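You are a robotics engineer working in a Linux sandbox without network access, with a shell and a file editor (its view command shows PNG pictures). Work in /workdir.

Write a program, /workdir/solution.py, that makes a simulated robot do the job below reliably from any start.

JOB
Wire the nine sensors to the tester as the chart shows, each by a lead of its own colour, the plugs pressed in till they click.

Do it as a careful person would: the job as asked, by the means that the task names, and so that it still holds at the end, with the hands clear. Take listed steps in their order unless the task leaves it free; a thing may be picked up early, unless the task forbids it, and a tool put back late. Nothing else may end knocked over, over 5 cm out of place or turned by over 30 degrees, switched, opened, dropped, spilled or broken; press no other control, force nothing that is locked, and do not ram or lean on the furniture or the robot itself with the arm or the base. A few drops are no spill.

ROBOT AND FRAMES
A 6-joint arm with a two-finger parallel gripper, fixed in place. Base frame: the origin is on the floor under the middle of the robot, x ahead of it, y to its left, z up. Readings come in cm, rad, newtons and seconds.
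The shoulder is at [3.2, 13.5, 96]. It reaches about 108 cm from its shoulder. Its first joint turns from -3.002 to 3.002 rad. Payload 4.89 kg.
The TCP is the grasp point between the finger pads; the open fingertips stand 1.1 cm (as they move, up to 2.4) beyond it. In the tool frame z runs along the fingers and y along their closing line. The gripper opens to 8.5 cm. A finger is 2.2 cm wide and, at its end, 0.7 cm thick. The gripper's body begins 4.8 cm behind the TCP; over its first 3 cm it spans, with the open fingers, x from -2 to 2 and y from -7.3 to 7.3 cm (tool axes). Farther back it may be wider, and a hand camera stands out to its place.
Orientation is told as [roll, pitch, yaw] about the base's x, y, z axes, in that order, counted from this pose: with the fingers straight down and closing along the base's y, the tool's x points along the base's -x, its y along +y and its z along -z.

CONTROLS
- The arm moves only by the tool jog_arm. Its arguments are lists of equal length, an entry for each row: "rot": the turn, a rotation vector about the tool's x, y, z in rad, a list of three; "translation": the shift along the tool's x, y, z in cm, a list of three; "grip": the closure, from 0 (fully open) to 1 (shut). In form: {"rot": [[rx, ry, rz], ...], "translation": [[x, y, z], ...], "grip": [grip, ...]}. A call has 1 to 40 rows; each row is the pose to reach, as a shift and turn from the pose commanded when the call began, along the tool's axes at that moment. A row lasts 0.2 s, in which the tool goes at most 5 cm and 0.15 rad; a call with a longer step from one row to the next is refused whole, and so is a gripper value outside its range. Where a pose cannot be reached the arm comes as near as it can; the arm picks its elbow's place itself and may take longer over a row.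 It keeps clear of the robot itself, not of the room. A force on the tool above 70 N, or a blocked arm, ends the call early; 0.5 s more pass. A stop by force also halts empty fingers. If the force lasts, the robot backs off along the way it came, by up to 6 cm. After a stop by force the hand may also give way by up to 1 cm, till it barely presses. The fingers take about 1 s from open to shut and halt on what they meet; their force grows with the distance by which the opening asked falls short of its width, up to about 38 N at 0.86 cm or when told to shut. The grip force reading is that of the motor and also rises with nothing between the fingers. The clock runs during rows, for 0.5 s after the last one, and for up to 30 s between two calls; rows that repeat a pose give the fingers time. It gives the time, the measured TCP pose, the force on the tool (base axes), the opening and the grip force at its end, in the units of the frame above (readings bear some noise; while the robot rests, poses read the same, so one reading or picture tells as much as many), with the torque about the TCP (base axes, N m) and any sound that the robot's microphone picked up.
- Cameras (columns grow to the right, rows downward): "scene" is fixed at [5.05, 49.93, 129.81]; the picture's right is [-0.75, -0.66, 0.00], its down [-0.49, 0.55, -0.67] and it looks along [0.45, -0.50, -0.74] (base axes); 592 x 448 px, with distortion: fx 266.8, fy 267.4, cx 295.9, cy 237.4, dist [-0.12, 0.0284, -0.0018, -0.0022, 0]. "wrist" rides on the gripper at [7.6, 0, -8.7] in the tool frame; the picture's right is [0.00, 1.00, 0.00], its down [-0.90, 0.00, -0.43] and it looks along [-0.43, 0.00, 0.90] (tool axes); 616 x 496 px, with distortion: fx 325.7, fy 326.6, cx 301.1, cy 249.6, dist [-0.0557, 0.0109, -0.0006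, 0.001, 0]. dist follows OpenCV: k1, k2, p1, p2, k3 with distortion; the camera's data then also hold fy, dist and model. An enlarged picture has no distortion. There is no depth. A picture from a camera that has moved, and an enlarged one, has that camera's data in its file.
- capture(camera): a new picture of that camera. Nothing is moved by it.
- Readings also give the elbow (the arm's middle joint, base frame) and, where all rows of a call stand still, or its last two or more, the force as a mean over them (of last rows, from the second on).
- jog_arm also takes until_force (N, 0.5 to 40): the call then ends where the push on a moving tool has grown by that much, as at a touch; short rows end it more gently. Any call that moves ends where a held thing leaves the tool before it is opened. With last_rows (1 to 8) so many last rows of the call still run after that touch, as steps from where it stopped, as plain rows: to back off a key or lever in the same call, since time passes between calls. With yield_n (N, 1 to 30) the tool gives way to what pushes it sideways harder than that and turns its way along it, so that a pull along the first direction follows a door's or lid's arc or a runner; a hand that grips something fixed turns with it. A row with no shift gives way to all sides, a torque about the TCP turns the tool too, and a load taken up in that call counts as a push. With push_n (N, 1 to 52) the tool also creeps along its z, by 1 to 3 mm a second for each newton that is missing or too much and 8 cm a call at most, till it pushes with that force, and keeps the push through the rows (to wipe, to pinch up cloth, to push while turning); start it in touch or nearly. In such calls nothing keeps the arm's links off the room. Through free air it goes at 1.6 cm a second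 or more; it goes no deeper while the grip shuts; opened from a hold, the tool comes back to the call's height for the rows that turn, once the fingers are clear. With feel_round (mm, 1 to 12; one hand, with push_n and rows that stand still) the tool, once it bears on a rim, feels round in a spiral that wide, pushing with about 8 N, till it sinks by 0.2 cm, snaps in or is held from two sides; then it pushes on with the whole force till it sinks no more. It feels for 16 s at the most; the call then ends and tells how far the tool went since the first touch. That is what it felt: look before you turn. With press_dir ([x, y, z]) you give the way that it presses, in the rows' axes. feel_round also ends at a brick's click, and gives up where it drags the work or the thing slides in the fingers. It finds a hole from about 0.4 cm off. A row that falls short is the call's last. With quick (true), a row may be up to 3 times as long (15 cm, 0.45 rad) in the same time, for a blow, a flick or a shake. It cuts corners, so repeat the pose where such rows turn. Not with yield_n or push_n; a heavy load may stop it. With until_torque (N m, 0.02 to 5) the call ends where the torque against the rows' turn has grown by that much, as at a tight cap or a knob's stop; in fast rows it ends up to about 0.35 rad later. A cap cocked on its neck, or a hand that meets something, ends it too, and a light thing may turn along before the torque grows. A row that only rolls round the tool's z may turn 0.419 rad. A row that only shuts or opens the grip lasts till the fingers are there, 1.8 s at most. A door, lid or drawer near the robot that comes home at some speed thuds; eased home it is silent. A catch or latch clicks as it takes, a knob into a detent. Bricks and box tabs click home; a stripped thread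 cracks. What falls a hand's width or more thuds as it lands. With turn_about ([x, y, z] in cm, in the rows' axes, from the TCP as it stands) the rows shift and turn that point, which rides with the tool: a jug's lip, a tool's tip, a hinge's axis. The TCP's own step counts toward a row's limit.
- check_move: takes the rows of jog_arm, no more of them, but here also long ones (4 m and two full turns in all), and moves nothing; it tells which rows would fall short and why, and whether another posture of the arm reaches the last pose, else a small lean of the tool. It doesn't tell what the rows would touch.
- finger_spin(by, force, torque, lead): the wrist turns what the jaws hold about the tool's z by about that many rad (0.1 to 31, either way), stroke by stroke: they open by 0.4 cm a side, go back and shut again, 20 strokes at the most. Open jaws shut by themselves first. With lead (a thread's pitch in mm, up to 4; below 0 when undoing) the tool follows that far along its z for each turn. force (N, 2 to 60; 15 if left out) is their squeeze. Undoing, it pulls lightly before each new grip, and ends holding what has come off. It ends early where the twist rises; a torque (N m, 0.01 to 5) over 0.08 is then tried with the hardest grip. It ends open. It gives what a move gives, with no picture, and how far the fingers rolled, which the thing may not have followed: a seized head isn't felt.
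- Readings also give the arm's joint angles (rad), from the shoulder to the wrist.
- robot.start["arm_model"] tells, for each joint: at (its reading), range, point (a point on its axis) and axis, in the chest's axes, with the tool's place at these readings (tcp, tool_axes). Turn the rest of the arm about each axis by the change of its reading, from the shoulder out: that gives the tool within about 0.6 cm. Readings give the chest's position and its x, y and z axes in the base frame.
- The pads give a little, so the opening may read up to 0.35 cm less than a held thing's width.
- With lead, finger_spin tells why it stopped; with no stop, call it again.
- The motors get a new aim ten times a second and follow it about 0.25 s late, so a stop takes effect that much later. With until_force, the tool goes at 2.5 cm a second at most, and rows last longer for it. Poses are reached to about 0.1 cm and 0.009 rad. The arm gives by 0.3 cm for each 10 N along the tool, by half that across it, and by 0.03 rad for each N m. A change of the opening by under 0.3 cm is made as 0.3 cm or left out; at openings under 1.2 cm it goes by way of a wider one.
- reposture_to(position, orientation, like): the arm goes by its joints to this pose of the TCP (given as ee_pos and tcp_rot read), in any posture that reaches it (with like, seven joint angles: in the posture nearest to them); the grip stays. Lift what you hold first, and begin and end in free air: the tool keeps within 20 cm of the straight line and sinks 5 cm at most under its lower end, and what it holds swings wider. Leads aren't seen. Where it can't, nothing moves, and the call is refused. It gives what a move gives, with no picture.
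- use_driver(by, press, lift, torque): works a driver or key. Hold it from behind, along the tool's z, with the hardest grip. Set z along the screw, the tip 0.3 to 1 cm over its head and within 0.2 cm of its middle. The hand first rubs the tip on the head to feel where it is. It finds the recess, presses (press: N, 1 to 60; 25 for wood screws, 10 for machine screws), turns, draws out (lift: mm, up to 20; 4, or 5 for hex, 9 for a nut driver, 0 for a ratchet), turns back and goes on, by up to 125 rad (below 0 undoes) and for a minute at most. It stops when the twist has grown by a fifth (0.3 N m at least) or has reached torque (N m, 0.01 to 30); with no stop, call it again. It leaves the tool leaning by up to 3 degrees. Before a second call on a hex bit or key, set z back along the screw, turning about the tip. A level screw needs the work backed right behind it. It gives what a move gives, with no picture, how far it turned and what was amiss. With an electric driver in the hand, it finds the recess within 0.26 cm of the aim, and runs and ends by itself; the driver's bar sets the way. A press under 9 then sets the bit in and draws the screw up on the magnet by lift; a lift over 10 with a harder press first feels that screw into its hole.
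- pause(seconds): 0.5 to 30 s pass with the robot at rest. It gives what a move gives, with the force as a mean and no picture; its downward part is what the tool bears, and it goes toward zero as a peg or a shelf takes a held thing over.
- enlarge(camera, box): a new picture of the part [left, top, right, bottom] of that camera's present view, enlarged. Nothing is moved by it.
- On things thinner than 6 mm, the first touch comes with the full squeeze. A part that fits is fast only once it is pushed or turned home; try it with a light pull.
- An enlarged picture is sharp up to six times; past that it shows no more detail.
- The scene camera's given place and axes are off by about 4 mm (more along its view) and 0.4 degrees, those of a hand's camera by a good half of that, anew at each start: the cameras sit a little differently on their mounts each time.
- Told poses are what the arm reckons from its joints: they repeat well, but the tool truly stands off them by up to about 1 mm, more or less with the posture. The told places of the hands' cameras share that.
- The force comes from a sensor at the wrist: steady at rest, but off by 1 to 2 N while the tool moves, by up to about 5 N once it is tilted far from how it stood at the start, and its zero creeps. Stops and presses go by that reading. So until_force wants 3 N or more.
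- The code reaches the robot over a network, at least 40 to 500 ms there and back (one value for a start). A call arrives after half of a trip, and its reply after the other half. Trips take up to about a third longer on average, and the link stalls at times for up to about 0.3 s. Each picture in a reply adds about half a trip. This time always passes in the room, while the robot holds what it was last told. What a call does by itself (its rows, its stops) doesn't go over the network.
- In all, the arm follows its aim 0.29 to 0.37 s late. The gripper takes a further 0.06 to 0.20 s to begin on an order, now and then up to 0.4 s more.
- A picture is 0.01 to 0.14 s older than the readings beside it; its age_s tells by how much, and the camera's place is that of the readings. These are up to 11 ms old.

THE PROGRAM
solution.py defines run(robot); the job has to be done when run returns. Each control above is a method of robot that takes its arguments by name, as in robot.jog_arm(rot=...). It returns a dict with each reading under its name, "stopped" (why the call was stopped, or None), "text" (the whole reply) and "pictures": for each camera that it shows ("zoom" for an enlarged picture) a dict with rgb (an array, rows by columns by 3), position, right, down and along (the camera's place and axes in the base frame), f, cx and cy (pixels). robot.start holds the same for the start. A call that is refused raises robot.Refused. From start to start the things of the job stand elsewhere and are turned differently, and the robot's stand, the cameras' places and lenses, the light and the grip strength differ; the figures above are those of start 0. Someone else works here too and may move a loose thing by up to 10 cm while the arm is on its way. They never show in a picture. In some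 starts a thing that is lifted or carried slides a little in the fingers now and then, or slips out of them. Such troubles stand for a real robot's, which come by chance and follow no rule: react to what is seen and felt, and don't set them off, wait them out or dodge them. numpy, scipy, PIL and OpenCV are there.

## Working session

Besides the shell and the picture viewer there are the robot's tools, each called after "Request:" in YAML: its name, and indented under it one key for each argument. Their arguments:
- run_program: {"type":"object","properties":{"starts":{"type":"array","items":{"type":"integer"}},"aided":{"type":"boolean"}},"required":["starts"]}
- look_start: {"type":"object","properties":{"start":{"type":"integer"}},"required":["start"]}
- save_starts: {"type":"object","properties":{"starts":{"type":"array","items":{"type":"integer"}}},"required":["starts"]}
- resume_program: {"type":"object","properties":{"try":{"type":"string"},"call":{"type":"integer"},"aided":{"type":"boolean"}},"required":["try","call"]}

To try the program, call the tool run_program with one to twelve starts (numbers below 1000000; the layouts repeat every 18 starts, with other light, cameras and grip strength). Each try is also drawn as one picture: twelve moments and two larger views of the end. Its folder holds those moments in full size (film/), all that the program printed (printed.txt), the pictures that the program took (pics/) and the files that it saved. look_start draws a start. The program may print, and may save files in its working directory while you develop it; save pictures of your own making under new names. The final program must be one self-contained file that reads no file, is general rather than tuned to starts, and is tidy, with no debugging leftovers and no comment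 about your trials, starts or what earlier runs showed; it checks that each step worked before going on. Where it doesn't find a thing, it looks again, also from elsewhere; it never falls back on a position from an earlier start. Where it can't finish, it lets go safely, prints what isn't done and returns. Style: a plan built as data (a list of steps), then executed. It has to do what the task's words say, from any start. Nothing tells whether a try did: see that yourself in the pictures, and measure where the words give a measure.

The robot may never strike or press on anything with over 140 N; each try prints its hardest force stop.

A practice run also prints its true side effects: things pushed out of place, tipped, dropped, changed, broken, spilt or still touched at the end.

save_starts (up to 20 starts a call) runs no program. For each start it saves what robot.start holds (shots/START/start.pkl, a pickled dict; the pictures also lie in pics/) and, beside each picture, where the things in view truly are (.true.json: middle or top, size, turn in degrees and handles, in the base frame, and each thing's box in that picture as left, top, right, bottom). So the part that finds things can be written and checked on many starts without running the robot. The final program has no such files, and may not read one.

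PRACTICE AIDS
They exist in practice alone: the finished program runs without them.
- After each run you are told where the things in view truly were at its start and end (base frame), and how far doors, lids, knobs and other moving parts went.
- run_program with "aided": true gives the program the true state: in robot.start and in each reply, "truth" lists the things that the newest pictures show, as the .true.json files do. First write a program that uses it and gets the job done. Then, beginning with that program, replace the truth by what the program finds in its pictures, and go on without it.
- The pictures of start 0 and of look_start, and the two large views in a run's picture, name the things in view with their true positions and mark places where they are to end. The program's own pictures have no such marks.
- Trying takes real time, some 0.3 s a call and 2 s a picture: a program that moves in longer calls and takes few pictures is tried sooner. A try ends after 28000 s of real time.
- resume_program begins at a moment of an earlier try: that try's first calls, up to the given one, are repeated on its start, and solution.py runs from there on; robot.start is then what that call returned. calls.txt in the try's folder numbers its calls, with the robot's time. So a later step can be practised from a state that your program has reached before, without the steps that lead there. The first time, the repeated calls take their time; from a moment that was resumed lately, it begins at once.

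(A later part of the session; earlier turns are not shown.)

```bash
cd /workdir && cat src/b_view.py src/c_rack.py src/f_arm.py
```

```text
# ---------------------------------------------------------------- pictures

class View:
    """A picture with its camera. mount is the camera's error on its bracket: a shift and a turn."""

    def __init__(self, picture, mount=np.zeros(6), balance=1.0):
        self.rgb = (picture["rgb"] * balance).astype(np.float32)
        self.smooth = cv2.GaussianBlur(self.rgb, (0, 0), 0.6)
        left, _, right = np.linalg.svd(np.array([picture[k] for k in ("right", "down", "along")], float).T)
        self.told = np.array(picture["position"], float), left @ right
        self.focal = np.array([picture["f"], picture.get("fy", picture["f"])], float)
        self.centre = np.array([picture["cx"], picture["cy"]], float)
        self.dist = np.array(picture.get("dist", np.zeros(5)), float)
        self.tints = {}
        self.remount(mount)

    def remount(self, mount):
        position, axes = self.told
        self.position = position + axes @ mount[:3]
        self.axes = axes @ turn(mount[3:])

    def distort(self, q):
        k1, k2, p1, p2, k3 = self.dist
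        x, y = q[..., 0], q[..., 1]
        r2 = np.minimum(x * x + y * y, 4.0)
        gain = 1 + r2 * (k1 + r2 * (k2 + r2 * k3))
        return np.stack([x * gain + 2 * p1 * x * y + p2 * (r2 + 2 * x * x),
                         y * gain + 2 * p2 * x * y + p1 * (r2 + 2 * y * y)], -1)

    def pixel(self, points):
        c = (np.asarray(points, float) - self.position) @ self.axes
        q = np.clip(c[..., :2] / np.maximum(c[..., 2:], 1e-3), -9, 9)
        return self.distort(q) * self.focal + self.centre

    def ray(self, pixels):
        seen = (np.asarray(pixels, float) - self.centre) / self.focal
        q = seen
        for _ in range(8):
            q = q + seen - self.distort(q)
        return unit(np.concatenate([q, np.ones_like(q[..., :1])], -1) @ self.axes.T)

    def at_height(self, pixels, z):
        ray = self.ray(pixels)
        return self.position + ray * (z - self.position[2]) / np.minimum(ray[..., 2:], -1e-3)

    def scale(self, point):
        """Pixels per cm at a point."""
        return self.focal[0] / max((point - self.position) @ self.axes[:, 2], 1.0)

    def shows(self, points, margin=2):
        p = self.pixel(points)
        return np.all((p >= margin) & (p < np.array(self.rgb.shape[1::-1]) - 1 - margin), -1)

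    def tint(self, colour):
        """How strongly each pixel has the colour, whatever its brightness: about 0.5 where it has it."""
        if colour not in self.tints:
            self.tints[colour] = tint(self.smooth, colour)
        return self.tints[colour]

    def sample(self, image, points):
        return sample(image, self.pixel(points))


def white_balance(rgb):
    """Channel gains that make the picture's nearly grey parts grey."""
    pixels = rgb.reshape(-1, 3).astype(float)
    top = pixels.max(1)
    greys = pixels[(top > 60) & (top < 240) & (pixels.min(1) > 0.7 * top)]
    return greys.mean() / greys.mean(0) if len(greys) > 1000 else np.ones(3)


def tint(rgb, colour):
    r, g, b = np.moveaxis(np.asarray(rgb, np.float32), -1, 0)
    if colour == "red":
        excess = r - np.maximum(1.3 * g, b)
    elif colour == "yellow":
        excess = np.minimum(np.minimum(r, g) - b, 3 * g - 1.5 * r)
    elif colour == "blue":
        excess = np.minimum(b - r, 1.3 * (b - g))
    else:
        excess = np.minimum(g - r, 2.5 * (g - b))
    return excess / (np.maximum(np.maximum(r, g), b) + 12)


def sample(image, pixels):
    """The image's values between its pixels; zero outside it."""
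    at = [pixels[..., 1], pixels[..., 0]]
    if image.ndim == 2:
        return ndimage.map_coordinates(image, at, np.float32, order=1)
    return np.stack([ndimage.map_coordinates(image[..., k], at, np.float32, order=1) for k in range(3)], -1)


def disc(radius):
    size = 2 * max(int(round(radius)), 1) + 1
    return cv2.getStructuringElement(cv2.MORPH_ELLIPSE, (size, size))


def work_centre(view):
    """Roughly where the coloured things on the green bench are, or None."""
    x, y = np.meshgrid(np.arange(-60, 110, 0.5), np.arange(-110, 110, 0.5), indexing="ij")
    ground = np.stack([x, y, np.full_like(x, BENCH_Z + 1)], -1)
    green = (view.sample(view.tint("green"), ground) > 0.25).astype(np.uint8)
    bench = ndimage.binary_fill_holes(cv2.morphologyEx(green, cv2.MORPH_CLOSE, disc(12)))
    bench &= (np.hypot(x, y) > 35) & (np.hypot(x, y) < 100)
    middles = []
    for colour in COLOURS:
        spots = ground[bench & (view.sample(view.tint(colour), ground) > 0.2)]
        if len(spots) > 10:
            middles.append(np.median(spots, 0))
    return np.mean(middles, 0) if middles else None


# ---------------------------------------------------------------- sockets

@dataclass
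class Row:
    """Nine sockets in a line. yaw points across the row, away from the robot."""
    middle: np.ndarray
    yaw: float

    @property
    def axes(self):
        return turn(UP * self.yaw)

    def socket(self, index):
        return self.middle + np.multiply.outer((4 - np.asarray(index)) * PITCH, self.axes[:, 1])

    def local(self, points):
        return (points - self.middle) @ self.axes


def find_dots(view, radius):
    """Pixels and colours of the coloured discs and rings of about that radius in pixels."""
    dots = []
    for colour, level in itertools.product(COLOURS, (0.3, 0.2, 0.1)):
        mask = view.tint(colour) > level
        holes, _ = ndimage.label(~mask)
        mask |= np.bincount(holes.ravel())[holes] < 2.5 * radius ** 2
        solid = cv2.morphologyEx(mask.astype(np.uint8), cv2.MORPH_OPEN, disc(0.55 * radius))
        _, _, stats, middles = cv2.connectedComponentsWithStats(solid)
        for (_, _, wide, high, area), pixel in zip(stats[1:], middles[1:]):
            is_new = all(np.linalg.norm(pixel - p) > radius for p, _ in dots)
            if is_new and area > 1.3 * radius ** 2 and max(wide, high) < 3.6 * radius:
                dots.append((pixel, colour))
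    return dots


def find_line(places, colours, kind):
    """The nine evenly spaced points with a row's colours that fit the most places, or None."""
    fits = np.array([[c == wanted for c in colours] for wanted in ROW_COLOURS[kind]])
    best, best_score = None, 6.0
    for first, last in itertools.product((0, 1, 2), (6, 7, 8)):
        for a, b in itertools.product(np.flatnonzero(fits[first]), np.flatnonzero(fits[last])):
            pitch = (places[b] - places[a]) / (last - first)
            if 0.7 < np.linalg.norm(pitch) / PITCH < 1.3:
                line = places[a] + np.outer(np.arange(9) - first, pitch)
                gaps = np.where(fits, np.linalg.norm(line[:, None] - places, axis=2), 9).min(1)
                score = np.clip(1 - (gaps / 1.5) ** 2, 0, 1).sum()
                if score > best_score:
                    best, best_score = line, score
    return best


def find_rows(view):
    """The rows of sockets that a view from above shows."""
    dots = find_dots(view, 1.1 * view.scale(view.at_height(view.centre * [1, 0.7], BENCH_Z + 7)))
    rows = {}
    for kind in ROW_COLOURS:
        places = view.at_height(np.reshape([p for p, _ in dots], (-1, 2)), BENCH_Z + ROW_HEIGHT[kind])
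        # The chart shows the same patterns, but farther from the robot.
        reach = np.linalg.norm(places[:, :2], axis=1)
        keep = reach < 110
        while (line := find_line(places[keep], [c for (_, c), k in zip(dots, keep) if k], kind)) is not None:
            rows[kind] = Row(line[4], wrap(yaw_of(line[0] - line[8]) - np.pi / 2))
            keep &= rows[kind].local(places)[:, 0] < -3
    return rows


def eye_pixel(view, place, kind, colour):
    """The exact pixel of the socket that is near a place, from the inner edge of its ring, or None."""
    angles = np.linspace(0, 2 * np.pi, 32, endpoint=False)
    spokes = np.stack([np.cos(angles), np.sin(angles), 0 * angles], 1)
    if not view.shows(place + 1.3 * spokes).all():
        return None
    image, radius = view.tint(colour), EYE_RADIUS[kind]
    steps = np.arange(-1.0, 1.01, 0.1)
    tries = place + np.array([[x, y, 0] for x in steps for y in steps])
    ring = view.sample(image, tries[:, None] + (radius + 0.22) * spokes[::2])
    inside = view.sample(image, tries[:, None] + (radius - 0.22) * spokes[::2])
    place = tries[np.argmax(np.quantile(ring, 0.15, axis=1) - inside.mean(1))]
    radii = np.arange(radius - 0.3, radius + 0.3, 0.01)
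    for _ in range(3):
        profile = view.sample(image, place + spokes[:, None] * radii[:, None])
        low, high = np.median(profile[:, :10]), np.median(profile.max(1))
        edge = radii[np.argmax(profile > (low + high) / 2, 1)]
        place = place + 2 * (edge[:, None] * spokes).mean(0)
    if high - low < 0.1 or edge.std() > 0.05 or abs(edge.mean() - radius) > 0.18:
        return None
    return view.pixel(place)


def socket_sightings(view, rows):
    """(kind, index, pixel) of every socket that the view shows clearly."""
    found = [(kind, index, eye_pixel(view, row.socket(index), kind, colour))
             for kind, row in rows.items() for index, colour in enumerate(ROW_COLOURS[kind])]
    return [sighting for sighting in found if sighting[2] is not None]


def adjust(views, rows):
    """Fit both rows and the camera's mount to the sockets seen from several poses."""
    sightings = [socket_sightings(view, rows) for view in views]
    if any(sum(sum(s[0] == kind for s in seen) >= 3 for seen in sightings) < 3 for kind in rows):
        raise Trouble("the sockets were not seen from enough sides")

    def unpack(x):
        return {kind: Row(x[6 + 4 * k:9 + 4 * k], x[9 + 4 * k]) for k, kind in enumerate(rows)}

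    def misses(x):
        sockets = {kind: row.socket(np.arange(9)) for kind, row in unpack(x).items()}
        out = [x[:3] / 0.3, x[3:6] / 0.006]
        for view, seen in zip(views, sightings):
            view.remount(x[:6])
            if seen:
                out.append((view.pixel([sockets[k][i] for k, i, _ in seen]) - [p for _, _, p in seen]).ravel())
        return np.concatenate(out)

    start = np.concatenate([np.zeros(6)] + [[*row.middle, row.yaw] for row in rows.values()])
    fit = optimize.least_squares(misses, start, loss="soft_l1", x_scale="jac")
    if np.median(np.abs(misses(fit.x))) > 1.5:
        raise Trouble("the views of the sockets do not agree")
    return unpack(fit.x), fit.x[:6]


# ---------------------------------------------------------------- the arm

class Linkage:
    """Where the arm's wrist and elbow are for a pose of the tool, in the posture that it starts in."""

    def __init__(self, reading):
        model = reading["arm_model"]
        point = np.array(model["point"]) + reading["chest position"]
        side = np.array(model["axis"][1])
        self.base = point[0]
        self.wrist_offset = (point[5] - point[0]) @ side
        self.upper_arm = np.linalg.norm(np.cross(point[3] - point[1], side))
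        self.forearm = np.linalg.norm(np.cross(point[4] - point[3], side))
        self.wrist_link = abs((point[6] - point[5]) @ model["axis"][5])
        self.tool_link = abs((np.add(model["tcp"], reading["chest position"]) - point[5]) @ model["axis"][6])
        self.spin_limit = model["range"][6][1]

    def bearing(self, wrist):
        """The way the arm points when its wrist is at a place."""
        radius = np.linalg.norm((wrist - self.base)[:2])
        return yaw_of(wrist - self.base) - np.arcsin(min(self.wrist_offset / radius, 1.0))

    def solve(self, pose):
        """Points along the wrist and forearm, or None if the pose is out of reach."""
        position, axes = pose
        wrist = position - self.tool_link * axes[:, 2]
        side = np.cross(UP, heading(self.bearing(wrist)))
        if np.linalg.norm((wrist - self.base)[:2]) < self.wrist_offset + 14 or abs(side @ axes[:, 2]) > 0.95:
            return None
        back = unit(np.cross(side, axes[:, 2]))
        bend = wrist + self.wrist_link * back
        end = bend - self.wrist_offset * side
        span = np.linalg.norm(end - self.base)
        spin = -np.arctan2(back @ axes[:, 1], back @ axes[:, 0])
        shortest = 22 if end[2] > self.base[2] else 31
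        if not shortest < span < self.upper_arm + self.forearm - 1.0 or abs(spin) > self.spin_limit - 0.12:
            return None
        along = (end - self.base) / span
        share = (span ** 2 + self.upper_arm ** 2 - self.forearm ** 2) / (2 * span)
        elbow = self.base + share * along + np.sqrt(self.upper_arm ** 2 - share ** 2) * np.cross(along, side)
        if side @ axes[:, 2] < -0.8 and back @ unit(end - elbow) > -0.85:     # the hand folds against the forearm
            return None
        return np.array([wrist, (wrist + bend) / 2, bend, (bend + end) / 2, end, (3 * end + elbow) / 4])

    def reaches(self, pose):
        return self.solve(pose) is not None

    def angles(self, pose):
        """Yaw, pitch and roll, with the yaw counted on from the arm's bearing so that it never wraps."""
        roll, pitch, yaw = Rotation.from_matrix(pose[1] @ TOOL_DOWN).as_euler("xyz")
        middle = self.bearing(pose[0] - self.tool_link * pose[1][:, 2])
        return np.array([middle + wrap(yaw - middle), pitch, roll])

    def rows(self, poses, step=4.5, swing=0.13, eased=False):
        """Poses from just after the first through the others, at most step and swing apart.

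        Eased rows change their speed slowly, so that a hanging lead does not swing."""
        states = [np.concatenate([pose[0], self.angles(pose)]) for pose in poses]
        rows = states[:1]
        for start, goal in zip(states, states[1:]):
            change = np.abs(goal - start)
            angle = np.linalg.norm(change[3:]) + 0.6 * min(change[3], change[5])     # yaw and roll may add up
            count = max(np.linalg.norm(change[:3]) / step, angle / swing, 1)
            rows += list(np.linspace(start, goal, int(np.ceil(count)) + 1)[1:])
        for span in (4, 5) if eased else ():
            padded = np.pad(rows, ((span - 1, span - 1), (0, 0)), "edge")
            rows = np.lib.stride_tricks.sliding_window_view(padded, span, axis=0).mean(-1)
        return [(row[:3], tool_axes(*row[3:])) for row in rows[1:]]


class Arm:
    """The robot's controls, in base-frame poses."""

    def __init__(self, robot):
        self.robot = robot
        self.linkage = Linkage(robot.start)
        self.mount = np.zeros(6)
        self.balance = white_balance(robot.start["pictures"]["wrist"]["rgb"])
        self.clicked = False
        self.latched = 0      # plugs that were heard to click in, less those heard to pop out
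        self.note(robot.start)
        self.aim = self.pose
        self.opening = min(self.width, FULL_OPENING)

    def note(self, reading):
        self.reading = reading
        roll, pitch, yaw = reading["tcp_rot"]
        self.pose = np.array(reading["ee_pos"], float), tool_axes(yaw, pitch, roll)
        self.force = np.array(reading["ft_force"], float)
        self.width = reading["width"]
        heard = str(reading.get("heard")).replace("click", "snap")
        self.clicked |= "snap" in heard
        self.latched += heard.count("snap") - heard.count("pop")

    def jog(self, poses, **options):
        """One call with a row for each pose. Tells whether it got to the last one."""
        position, axes = self.aim
        grip = float(np.clip(1 - self.opening / FULL_OPENING, 0, 1))
        try:
            self.note(self.robot.jog_arm(rot=[turn_between(axes, r).tolist() for _, r in poses],
                                         translation=[((p - position) @ axes).tolist() for p, _ in poses],
                                         grip=[grip] * len(poses), **options))
        except self.robot.Refused as refusal:
            raise Trouble(f"a move was refused ({refusal})") from refusal
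        lag, twist = self.pose[0] - poses[-1][0], turn_between(poses[-1][1], self.pose[1])
        arrived = not self.reading["stopped"] and "out of reach" not in self.reading["text"]
        if not arrived or np.linalg.norm(lag) > 1.0 + 0.05 * np.linalg.norm(self.force):
            self.aim = self.pose
        elif np.linalg.norm(poses[-1][0] - position) > 3:
            self.aim = (poses[-1][0] + np.clip(lag / 3, -0.3, 0.3),
                        poses[-1][1] @ turn(np.clip(twist / 3, -0.008, 0.008)))
        else:
            self.aim = poses[-1]
        return arrived

    def move(self, *goals, step=4.5, swing=0.13, eased=False, **options):
        """Go through the poses on straight lines. Tells whether it got to the last one."""
        poses = self.linkage.rows((self.aim, *goals), step, swing, eased)
        while poses:
            # Tilting shifts the force reading, so a call that stops on force may not tilt far.
            tilted = [axes[2] @ self.aim[1][2] < 0.8 and "until_force" in options for _, axes in poses[:40]]
            count = (tilted + [True]).index(True)
            if not self.jog(poses[:count], **options):
                return False
            del poses[:count]
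        return True

    def set_opening(self, opening):
        self.opening = opening
        self.jog([self.aim])

    def look(self):
        return View(self.robot.capture(camera="wrist")["pictures"]["wrist"], self.mount, self.balance)

    def look_closely(self, point, size=240):
        """An enlarged wrist picture about a point."""
        start = self.robot.start
        roll, pitch, yaw = start["tcp_rot"]
        in_tool = (point - self.pose[0]) @ self.pose[1]
        middle = View(start["pictures"]["wrist"]).pixel(start["ee_pos"] + tool_axes(yaw, pitch, roll) @ in_tool)
        half = np.array([0.5, 0.4]) * size
        middle = np.clip(middle, half, np.array(start["pictures"]["wrist"]["rgb"].shape[1::-1]) - half - 1)
        box = [int(edge) for edge in (*(middle - half), *(middle + half))]
        return View(self.robot.enlarge(camera="wrist", box=box)["pictures"]["zoom"], self.mount, self.balance)
```

```bash
cd /workdir && cat src/g_cell.py src/h_choose.py
```

```text
# ---------------------------------------------------------------- what is where

CELL = 0.15            # the bench map's grain
ROW_BOX = {"sensor": np.array([[-2.5, -21.0, -7.0], [2.5, 21.0, -4.0]]),
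           "tester": np.array([[-3.3, -20.0, -7.0], [3.3, 20.0, 0.0]])}
SENSOR_SECTION = np.array([[-1.3, -7.0], [1.3, 0.0]])
ARCHES_BOX = np.array([[-1.0, -20.0, 0.0], [12.0, 20.0, 14.0]])     # where the cables of wired leads may stand
LINK_RADII = np.array([5.8, 4.5, 5.8, 4.5, 5.8, 4.5])


def hand_spheres(opening):
    """The hand as spheres (x, y, z, radius) in the tool frame: its finger ends, and the rest."""
    ends, rest = [], []
    for side in (-1, 1):
        ends += [(x, side * (opening / 2 + 0.35), z, 0.35) for x in (-0.8, 0, 0.8) for z in (2.1, 1.3, 0.5)]
        ends += [(0, side * (opening / 2 + 0.7), z, 0.7) for z in (1.2, 0.3, -0.6)]
        rest += [(0, side * y, z, r) for y, z, r in ((opening / 2 + 1.6, -2.4, 1.5), (opening / 4 + 3.6, -4.6, 1.4),
                                                     (5.4, -7.0, 1.3), (1.8, -5.5, 2.0), (2.2, -8.0, 2.0))]
        rest += [(x, side * 0.9, z, 0.6) for x, z in ((-4.95, -8.45), (-4.95, -11.5), (8.4, -8.6), (7.0, -9.3))]
        rest += [(x, side * 1.5, -10.2, 1.0) for x in (-2.5, 2.5)]
    rest += [(0, 0, -6.8, 2.0), (8.2, 0, -10, 1.6), (5.3, 0, -11.3, 1.0)]
    rest += [(0, 0, z, 3.9) for z in (-12.5, -15, -17.5, -20)]
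    return np.array(ends), np.array(rest)


def box_distance(points, box):
    out = np.maximum(box[0] - points, points - box[1])
    return np.linalg.norm(np.maximum(out, 0), axis=-1) + np.minimum(out.max(-1), 0)


@dataclass
class Lead:
    """A loose lead, seen from one plug, with as much of its cable as could be followed."""
    plug: Plug
    mate: Plug | None
    cable: np.ndarray

    @property
    def curl(self):
        """From -1 to 1: whether the other end lies right or left of the way that the cable sets out."""
        end = self.mate.tail if self.mate else self.cable[-1]
        return float(np.clip((end - self.plug.tail) @ np.cross(self.plug.way, UP) / 2, -1, 1))

    @property
    def coiled(self):
        return np.linalg.norm(self.cable - self.plug.tail, axis=1).max() < min(10.0, 0.3 * len(self.cable) - 2)

    @property
    def plugs(self):
        return [self.plug] + [self.mate] * (self.mate is not None)


class Bench:
    """The rack, the chart, the plugs that are in, and a map of the loose leads."""

    def __init__(self, linkage, rows, chart):
        self.linkage, self.rows, self.chart = linkage, rows, chart
        self.frame = rows["sensor"]
        self.seated = {}      # for each socket with a plug, the yaw of the hand that pressed it in
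        self.loose = []
        self.marks = []       # (place, cost): where something did not work, or a plug was laid ready
        self.corner = np.array([-36.0, -66.0])
        back, left = np.meshgrid(np.arange(-36, 34, CELL), np.arange(-66, 66, CELL), indexing="ij")
        self.ground = self.place(back, left, 0.3)
        self.paint = np.zeros(back.shape, np.uint8)
        self.top = np.zeros(back.shape, np.uint8)

    def place(self, back, left, height):
        """The point that far behind and left of the middle sensor, and that high above the bench."""
        local = np.broadcast_arrays(back, left, height + BENCH_Z - self.frame.middle[2])
        return self.frame.middle + np.stack(local, -1) @ self.frame.axes.T

    def socket(self, end):
        """The mouth of a socket, named by its row and its index."""
        return self.rows[end[0]].socket(end[1])

    def cells(self, points):
        index = np.round((self.frame.local(points)[..., :2] - self.corner) / CELL).astype(int)
        return tuple(np.moveaxis(np.clip(index, 0, np.array(self.top.shape) - 1), -1, 0))

    def distance(self, points):
        """From each point to the nearest thing that stands on the bench."""
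        sheet = self.chart.local(points)
        gaps = [box_distance(row.local(points), ROW_BOX[kind]) for kind, row in self.rows.items()]
        back, left, height = np.moveaxis(self.frame.local(points), -1, 0)
        radius = np.hypot(back, left - PITCH * np.clip(np.round(left / PITCH), -4, 4))
        gaps += [box_distance(np.stack([radius, height], -1), SENSOR_SECTION), box_distance(sheet, CHART_BOX)]
        mouths = np.reshape([self.socket(end) for end in self.seated], (-1, 3))
        gaps += [box_distance(points[..., None, :] - mouths, np.outer([0, top], UP)).min(-1, initial=99) - half_width
                 for top, half_width in ((2.6, 0.9), (4.2, 0.4))]     # the seated plugs' bodies and boots
        return np.min(gaps, 0)

    def clearance(self, pose, opening, fingers=True, arches=False):
        """The least gap between the robot and the bench or what stands on it; negative if out of reach."""
        links = self.linkage.solve(pose)
        if links is None:
            return -99.0
        ends, rest = hand_spheres(opening)
        spheres = np.vstack([ends, rest]) if fingers else rest
        points = np.vstack([pose[0] + spheres[:, :3] @ pose[1].T, links])
        gaps = np.minimum(self.distance(points), points[:, 2] - BENCH_Z)
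        if arches and self.seated:
            gaps = np.minimum(gaps, box_distance(self.frame.local(points), ARCHES_BOX))
        return float(np.min(gaps - np.concatenate([spheres[:, 3], LINK_RADII])))

    def in_sight(self, view, points):
        """Which points on the bench a view shows steeply, and not behind the fingers, rack or chart."""
        slope = (view.position - points) / (view.position - points)[..., 2:]
        seen = above_fingers(view, points) & (np.linalg.norm(slope, axis=-1) < 1.45)
        for height in (0, 3, 6, 9, 12) if self.seated else (0, 3, 6):
            back, left, _ = np.moveaxis(self.frame.local(points + height * slope), -1, 0)
            seen &= (back < -1.6) | (np.abs(left) > 18)
        sheet, eye = self.chart.local(points), self.chart.local(view.position)
        across = eye[0] + (sheet[..., 0] - eye[0]) * eye[2] / np.maximum(eye[2] - sheet[..., 2], 1e-3)
        return seen & ((sheet[..., 2] > 0) | (np.abs(across) > CHART_BOX[1, 0]))

    def update(self, view):
        """Replace what is known of the part of the bench that a view shows."""
        seen = self.in_sight(view, self.ground)
        pixels = view.pixel(self.ground[seen])
        green = np.zeros_like(self.top)
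        green[seen] = sample(view.tint("green"), pixels) > 0.3
        known = cv2.findNonZero(self.top | cv2.morphologyEx(green, cv2.MORPH_OPEN, disc(5)))
        if known is not None:
            cv2.fillConvexPoly(self.top, cv2.convexHull(known), 1)
        red, yellow, blue = (sample(view.tint(colour), pixels) for colour in COLOURS)
        # A thin red cable blurs into the green and then looks brownish.
        self.paint[seen] = np.select([red > np.maximum(yellow - 0.4, -0.12), yellow > 0.25, blue > 0.1], [1, 2, 3])
        fresh = lying_plugs(view, self.in_sight)
        self.loose = fresh + [old for old in self.loose
                              if not self.in_sight(view, np.array([old.tip, old.tail])).all()
                              and all(np.linalg.norm(old.centre - new.centre) > 1.2 for new in fresh)]

    def trace(self, plug):
        """Follow a loose plug's cable on the map."""
        paint = cv2.GaussianBlur(np.float32(self.paint == COLOURS.index(plug.colour) + 1), (0, 0), 1.2)
        kin = [other for other in self.loose if other.colour == plug.colour and other is not plug]
        bends = np.linspace(-0.7, 0.7, 15)
        points, yaw = [plug.tail], yaw_of(-plug.way)
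        while len(points) < 2.2 * CABLE:
            for other in kin if len(points) > 1.5 * CABLE else ():
                if np.linalg.norm(other.tail - points[-1]) < 1.2:
                    return Lead(plug, other, np.array(points))
            ahead = points[-1] + np.array([np.outer([0.4, 0.8, 1.2], heading(yaw + bend)) for bend in bends])
            score = paint[self.cells(ahead)].mean(1) * (1 - 0.6 * bends ** 2)
            if score.max() < 0.08:
                break
            yaw += bends[score.argmax()]
            points.append(points[-1] + 0.5 * heading(yaw))
        beside = [other for other in kin if np.linalg.norm(other.tail - plug.tail) < 5 and other.way @ plug.way > 0.95]
        return Lead(plug, next(iter(beside), None), np.array(points))

    def without(self, lead):
        """The map's paint with a lead taken away."""
        paint = self.paint.copy()
        for points, width in [(lead.cable, 1.3)] + [([plug.tail, plug.tip], 3.0) for plug in lead.plugs]:
            line = np.int32(self.cells(np.array(points))[::-1]).T
            cv2.polylines(paint, [line.copy()], False, 0, int(width / CELL))
        return paint

    def take(self, lead):
        self.paint = self.without(lead)
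        self.loose = [plug for plug in self.loose if all(plug is not end for end in lead.plugs)]

    def mapped(self, plug):
        """Whether the map already has something of a plug's colour where it lies."""
        return self.paint[self.cells(plug.centre)] == COLOURS.index(plug.colour) + 1

    def bias(self, place):
        """A cost that steers a new attempt by what happened at a place before."""
        return sum(cost for mark, cost in self.marks if np.linalg.norm((mark - place)[:2]) < 3)

    def within_reach(self, pose):
        """The pose, drawn toward the bench's front as far as the arm needs, or else set more upright."""
        yaw, pitch, roll = self.linkage.angles(pose)
        poses = ((pose[0] - step * self.frame.axes[:, 0], axes)
                 for axes in (pose[1], tool_axes(yaw, 0.8 * pitch, 0.8 * roll)) for step in np.arange(0, 45, 1.5))
        return next((p for p in poses if self.linkage.reaches(p)), pose)

    def room(self, paint):
        """For each cell, the distance to the nearest lead or edge."""
        return cv2.distanceTransform(np.uint8((self.top > 0) & (paint == 0)), cv2.DIST_L2, 5) * CELL

    def route(self, start, goal, opening):
        """Poses that lead from start to goal well clear of everything."""
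        def free(way, arches):
            poses = self.linkage.rows([start, start, *way], 3, 0.2)
            poses = [pose for pose in poses[:-1][:4] if self.linkage.reaches(pose)] + poses[min(4, len(poses) - 1):]
            wanted = min(2.5, *(self.clearance(poses[k], opening, arches=arches) for k in (0, -1)))
            return all(self.clearance(pose, opening, arches=arches) > max(wanted, -20) - 0.15 for pose in poses)

        ways = [[goal]]
        for upright, inward, rise in itertools.product((False, True), (1.0, 0.85), (0, 5, 10, 16, 24)):
            level = max(start[0][2], goal[0][2]) + rise
            ways.append([(np.array([*(inward * pose[0][:2]), level]),
                          tool_axes(self.linkage.angles(pose)[0]) if upright else pose[1])
                         for pose in (start, goal)] + [goal])
        for arches, way in itertools.product((True, False), ways):
            if free(way, False) and (not arches or free(way, True)):
                return way
        raise Trouble("no free way for the arm")


# ---------------------------------------------------------------- choices

CAMERA = np.array([7.6, 0.0, -8.7])
SIGHT = unit([-0.12, 0.0, 1.0])      # the middle of the wrist picture's part that the fingers leave free
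GRASP_OPENING = 2.6
WIDE_OPENING = 3.8
PIN_OPENING = 0.8                    # lets a finger pass between the pins of two plugs that touch
HANG = 26.3                          # from a held plug's centre down to the tip of the hanging one
LOOP = 6.0                           # and how far behind the upright hand it hangs
ASKEW = np.radians(75)               # the hand's yaw to the rack at a sensor: it keeps the camera out of the cables
OUTWARD = np.radians(150)            # and with a coiled lead, whose free plug stays near the held one
REGRIP_COST = 5.0                    # of having to set a plug down and grasp it anew


@dataclass
class Grasp:
    """How the hand takes a plug. The frame's x runs along the plug, and the hand comes in along its z.

    The hand leans back over the cable, so that it is nearly upright once the plug is."""
    cost: float
    frame: np.ndarray
    lean: float
    floor: float
    opening: float = GRASP_OPENING

    def pose(self, plug, standoff=0.0):
        axes = self.frame @ turn([0, self.lean, 0])
        # The pads end short of the plug's shoulder, or they would land on the socket before it does.
        forth = np.clip(0.8 - PAD_CORNER[0] * np.cos(self.lean), 0, 0.25)
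        tips = plug.centre + self.frame @ [forth, 0, 0.9 - PAD_CORNER[0] * abs(np.sin(self.lean))]
        tips[2] = max(tips[2], self.floor + np.abs(axes[2, :2]) @ [PAD_CORNER[0], self.opening / 2 + FINGER - 0.4])
        return tips - PAD_CORNER[2] * axes[:, 2] - standoff * self.frame[:, 2], axes


def raised(pose, height):
    return pose[0] + height * UP, pose[1]


def backed(pose, distance):
    return pose[0] - distance * pose[1][:, 2], pose[1]


def viewpoint(target, distance, yaw, pitch):
    axes = tool_axes(yaw, pitch)
    return target - axes @ (CAMERA + distance * SIGHT), axes


def upright_pose(held, tip, yaw):
    """The pose that sets a held plug upright with its tip at a place; the cable leaves toward yaw."""
    axes = tool_axes(yaw, held.lean - np.pi / 2)
    return tip - axes @ held.tip, axes


def hanging_pose(bench, held, place, height, yaw):
    """The pose in which a lead, held at that height above the bench, hangs over a place."""
    middle = bench.linkage.bearing(place - LOOP * heading(yaw))
    yaw = np.clip(yaw, middle - 2.7, middle + 2.7)
    centre = np.array([*place[:2], BENCH_Z + height]) - LOOP * heading(yaw)
    return bench.within_reach((centre - tool_axes(yaw) @ held.centre, tool_axes(yaw)))


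def ways_out(bench, pose, opening):
    """The poses from which a hand among cables may try to rise, the likeliest first.

    It backs off; it stands upright and turns on its fingertips, which sheds a cable from a knuckle; it steps aside."""
    if pose[0][2] < BENCH_Z + 5.5:     # on the bench, backing off would drag a lead along
        yield bench.within_reach(raised(pose, 3))
    tilted = [backed((pose[0], pose[1] @ turn([0, tilt, 0])), 4) for tilt in (0, 0.2, -0.2, 0.45, -0.45)]
    position, axes = next(filter(bench.linkage.reaches, tilted), pose)
    yield position, axes
    yaw, over = bench.linkage.angles(pose)[0], pose[0] + pose[1] @ BETWEEN_PADS + 3.7 * UP
    for spin in (0, 2.2, -2.2, 0):
        turning = ((over, tool_axes(yaw + part)) for part in np.linspace(0, spin, 12))
        yield from list(itertools.takewhile(lambda p: bench.clearance(p, opening, fingers=False) > 0.5, turning))[-1:]
    for forth, aside in ((0, 0), (0, 3), (0, -3), (-3, 0), (3, 0), (0, 6), (0, -6), (-6, 0), (6, 0)):
        step = bench.within_reach((position + forth * np.cross(UP, axes[:, 1]) + aside * axes[:, 1] + UP, axes))
        if bench.clearance(step, opening, fingers=False) > 0.5:
            yield step


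def possible_grasps(bench, plug, wished_lean):
    """Grasps of a plug that lies, leans or dangles, whatever is around it."""
    dip = np.arcsin(-plug.way[2]) * (plug.way[2] < -0.35)
    rise = np.degrees(np.arcsin(max(plug.way[2], 0)))
    floor = 0.22 + (plug.centre[2] - HALF_BODY[0] if not dip and plug.centre[2] > BENCH_Z + 2.5 else BENCH_Z)
    beside = [unit((bench.socket(end) - plug.centre) * [1, 1, 0]) for end in bench.seated
              if np.linalg.norm(bench.socket(end) - plug.centre) < 7 and ROW_COLOURS[end[0]][end[1]] == plug.colour]
    rolls, skews = (range(-180, 180, 10), (0,)) if dip else (range(-18, 19, 6), range(-16, 17, 8))
    for roll, skew in itertools.product(rolls, skews):
        frame = tool_axes(yaw_of(-plug.way) + np.radians(skew), -dip) @ turn([np.radians(roll), 0, 0])
        if dip:
            # Square to the plug's faces, from above, and beside the loop that it dangles from.
            along, across = frame[:, 1] @ plug.axes[:, :2]
            cost = 2 * abs(along * across) + 1 + frame[2, 2] + sum(2 * abs(frame[:, 2] @ way) for way in beside)
        else:
            cost = 0.25 * abs(roll) + 0.08 * abs(skew)
        for lean in (60, 55, 50, 45, 30, 15, 0, -15, -30, -45):
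            short = wished_lean + (5 if dip else rise) - lean
            firm = lean >= max(45, 40 + rise) and (dip or abs(roll) <= 6)
            more = max(0.14 * short, -0.06 * short) if firm else REGRIP_COST + 0.02 * abs(lean - 15)
            yield Grasp(cost + more, frame, np.radians(lean), floor)


def grasp_risk(bench, plug, grasp):
    """What it costs that a grasp comes near other things; infinite if it cannot be made."""
    pose, near = grasp.pose(plug), grasp.pose(plug, 2)
    if pose[1][2, 2] > -0.4 or not bench.linkage.reaches(near):
        return np.inf
    spheres = np.vstack(hand_spheres(grasp.opening))
    points, radii = pose[0] + spheres[:, :3] @ pose[1].T, spheres[:, 3]
    if min(bench.distance(points) - radii) < 0.1:
        return np.inf
    gap = min(bench.clearance(p, grasp.opening, fingers=False)
              for p in (pose, near, bench.within_reach(raised(near, 6))))
    crowd = [box_distance((points - other.centre) @ other.axes, [-HALF_BODY, HALF_BODY]) - radii
             for other in bench.loose if 1.0 < np.linalg.norm(other.centre - plug.centre) < 20]
    return 2 * max(0.0, 1.4 - gap) + np.clip(2.5 - 12 * np.min(crowd, initial=1.0), 0, 4) if gap > 0.6 else np.inf


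def choose_grasp(bench, plug, wished_lean=60):
    """The best way to grasp a loose plug, or None."""
    best, least = None, np.inf
    for grasp in sorted(possible_grasps(bench, plug, wished_lean), key=lambda grasp: grasp.cost):
        if grasp.cost < least and (cost := grasp.cost + grasp_risk(bench, plug, grasp)) < least:
            best, least = grasp, cost
    return best and replace(best, cost=least)


def widened(bench, plug, grasp):
    """The grasp with the fingers opened wide, if there is room for that."""
    wide = replace(grasp, opening=WIDE_OPENING)
    free = bench.room(bench.without(Lead(plug, None, bench.trace(plug).cable)))[bench.cells(plug.centre)] > 3.2
    return wide if free and grasp_risk(bench, plug, wide) < grasp_risk(bench, plug, grasp) + 0.3 else grasp


def pinch_pose(plug, swivel, short=0.0):
    """The pose in which the upright hand holds a lying plug by its pin, or stands that far short of it."""
    tips = plug.tip + (0.3 + short) * heading(yaw_of(plug.way))
    tips[2] = max(tips[2] - 0.25, BENCH_Z + 0.22)
    return tips + PAD_CORNER[2] * UP, tool_axes(yaw_of(plug.way) + swivel)


def choose_pinch(bench, plug):
    """(swivel, shift): which way round to take a lying plug by its pin, and the move that gives it room."""
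    room, options = bench.room(bench.paint), []
    for aside in (-6, -3.5, 3.5, 6) if plug.centre[2] < BENCH_Z + 1.6 else ():
        shift = aside * unit(np.cross(UP, plug.way))
        moved = replace(plug, centre=plug.centre + shift)
        grasp = choose_grasp(bench, moved)
        for swivel in (np.pi, 0) if grasp else ():
            poses = [pinch_pose(at, swivel, short) for at in (plug, moved) for short in (0, 2)]
            if min(bench.clearance(pose, PIN_OPENING) for pose in poses) > 0.1:
                cost = grasp.cost + 0.4 * abs(aside) - 2 * min(room[bench.cells(moved.centre)], 2.5)
                options.append((cost, swivel, shift))
    if not options:
        raise Trouble("the fingers did not get hold of the plug")
    return min(options, key=lambda option: option[0])[1:]


def choose_yaw(bench, held, end, wish):
    """(cost, yaw): the way the cable is to leave the hand while it presses a held plug into a socket.

    At a sensor the hand keeps close to the wished yaw, because the laid lead swings round with it."""
    socket, weight = bench.socket(end), 4 if end[0] == "sensor" else 1
    stubs = np.reshape([bench.socket(other) + height * UP for other in bench.seated for height in (3.8, 5.3)], (-1, 3))
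    spheres = np.vstack(hand_spheres(GRASP_OPENING))
    best = np.inf, None
    for swivel in sorted(np.radians(np.arange(-330, 331, 7.5)), key=abs):
        if best[0] <= weight * abs(swivel):
            break
        pose = upright_pose(held, socket - PIN * UP, wish + swivel)
        if abs(bench.linkage.angles(pose)[0] - wish - swivel) > 1:     # the wrist would have to turn the other way
            continue
        gap = min(bench.clearance(p, GRASP_OPENING, fingers=False) for p in (pose, raised(pose, 6), backed(pose, 3)))
        points = pose[0] + spheres[:, :3] @ pose[1].T
        near = np.min(np.linalg.norm(stubs[:, None] - points, axis=2) - spheres[:, 3], initial=9)
        cost = weight * abs(swivel) + 2 * max(0.0, 1.5 - near) + max(0.0, 2.0 - gap)
        if gap > 0.4 and cost < best[0]:
            best = cost, wish + swivel
    if best[1] is None:
        raise Trouble("there is no room for the hand at the socket")
    return best


def choose_lane(bench, sensor, lead, tried=()):
    """(cost, lane, yaw): the way from a sensor to where the lead's free plug is to lie, and the hand's yaw.

    The cable's curl should keep it off the sensors. The lane belongs on the side to which the hand will lean
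    at the tester, or the cable winds round the fingers there."""
    room, socket = bench.room(bench.without(lead)), bench.frame.socket(sensor)
    goal, options = bench.chart.wiring[sensor], []
    for side in (-1, 1):
        wish = bench.frame.yaw + side * (OUTWARD if lead.coiled else ASKEW)
        cramped, yaw = choose_yaw(bench, plug_in_hand(lead.plug.colour, 1.0), ("sensor", sensor), wish)
        if lead.coiled:
            base = 2 * cramped + 0.3 * len(bench.seated)
        else:
            base = cramped + 2 * (side * lead.curl + 1) + 4 * (("tester", goal - side) in bench.seated)
        base += 0.7 * (side * (sensor - goal) < 0)
        for slant in (27, 31, 35, 39, 43):
            way = heading(bench.frame.yaw + side * np.radians(90 + slant))
            track = room[bench.cells(socket + np.outer(np.arange(14, 29), way))]
            cost = base + np.mean(np.maximum(0, 5.0 - track) ** 2) * (not lead.coiled) + 0.07 * abs(slant - 36)
            options.append((cost + sum(2 * (way @ lane > 0.7) + (way @ lane > 0.995) for lane in tried), way, yaw))
    return min(options, key=lambda option: option[0])


def correct_lane(bench, end, lane, plug):
    """(lane, yaw) for laying a lead anew, after its free plug came to rest too near the sensors."""
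    back, left, _ = (plug.centre - bench.socket(end)) @ bench.frame.axes
    angle = wrap(yaw_of(lane) - bench.frame.yaw)
    side = np.sign(angle)
    swivel = wrap(side * np.arccos(max(-1, -11 / np.hypot(back, left))) - np.arctan2(left, back))
    slant = np.clip(side * (angle + swivel), 2.0, 3.0)
    yaw = bench.seated[end] - bench.frame.yaw + swivel * (np.hypot(back, left) < 10)
    if abs(yaw) > np.pi:     # the wrist gets there the other way round
        side, yaw = -side, wrap(yaw)
    return heading(bench.frame.yaw + side * slant), bench.frame.yaw + yaw


def choose_lead(bench, sensor):
    """(cost, lead): the best of the loose leads of a sensor's colour; the lead is None if none can be got at."""
    colour, options = ROW_COLOURS["sensor"][sensor], []
    for plug in bench.loose:
        if plug.colour == colour and (grasp := choose_grasp(bench, plug)):
            lead = bench.trace(plug)
            back, left, _ = bench.frame.local(lead.cable).T
            in_the_way = np.mean((back < -5) & (np.abs(left) < 32))
            # Another lead that lies across this one is lifted with it, and stays on if it is near the hand.
            line = np.vstack([np.linspace(plug.tip, plug.tail, 16), lead.cable])
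            covered = ~np.isin(bench.paint[bench.cells(line)], (0, COLOURS.index(colour) + 1))
            crossed = bench.room(bench.without(lead))[bench.cells(lead.cable[:14])].min() < 0.9
            cost = grasp.cost + choose_lane(bench, sensor, lead)[0] + bench.bias(plug.centre)
            cost += 2 * (lead.mate is None) + 3 * min(covered.sum(), 2) + 8 * covered[:28].any() + 3 * crossed
            options.append((cost - 4 * in_the_way + 0.1 * back.mean(), lead))
    return min(options, key=lambda option: option[0], default=(30.0, None))


def choose_spot(bench, near):
    """A free place in front of the sensors for a plug, and the way for its cable to lie from there."""
    room, options = bench.room(bench.paint), []
    for left, side in itertools.product(range(-36, 37, 3), (-1, 1)):
        place, way = bench.place(-11.5, left, 0), heading(bench.frame.yaw + side * np.radians(87))
        track = room[bench.cells(place + np.outer(np.arange(-4, 22), way))]
        cost = np.mean(np.maximum(0, 5.0 - track) ** 2) + 0.02 * np.linalg.norm(place + 16 * way - near)
        options.append((cost + 0.04 * abs(left + 8 * side) + abs(bench.bias(place)), place, way))
    return min(options, key=lambda option: option[0])[1:]


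def choose_order(bench):
    """The sensors in the order that costs least.

    The tester's plugs grow as one run, so that the hand can always lean over empty sockets there."""
    sensor_of = {socket: sensor for sensor, socket in bench.chart.wiring.items()}

    def extended(run, socket):
        total, order, state = run
        state = copy.copy(state)
        cost, lead = choose_lead(state, sensor_of[socket])
        if lead:
            state.take(lead)
        state.seated = state.seated | {("sensor", sensor_of[socket]): 0.0, ("tester", socket): 0.0}
        return total + cost - len(order) * (lead is None), order + [sensor_of[socket]], state

    runs = [(0.0, [], bench)] * 10
    for size in range(1, 10):
        runs = [min(extended(runs[first + 1], first), extended(runs[first], first + size - 1), key=lambda run: run[0])
                for first in range(10 - size)]
    return runs[0][1]
```

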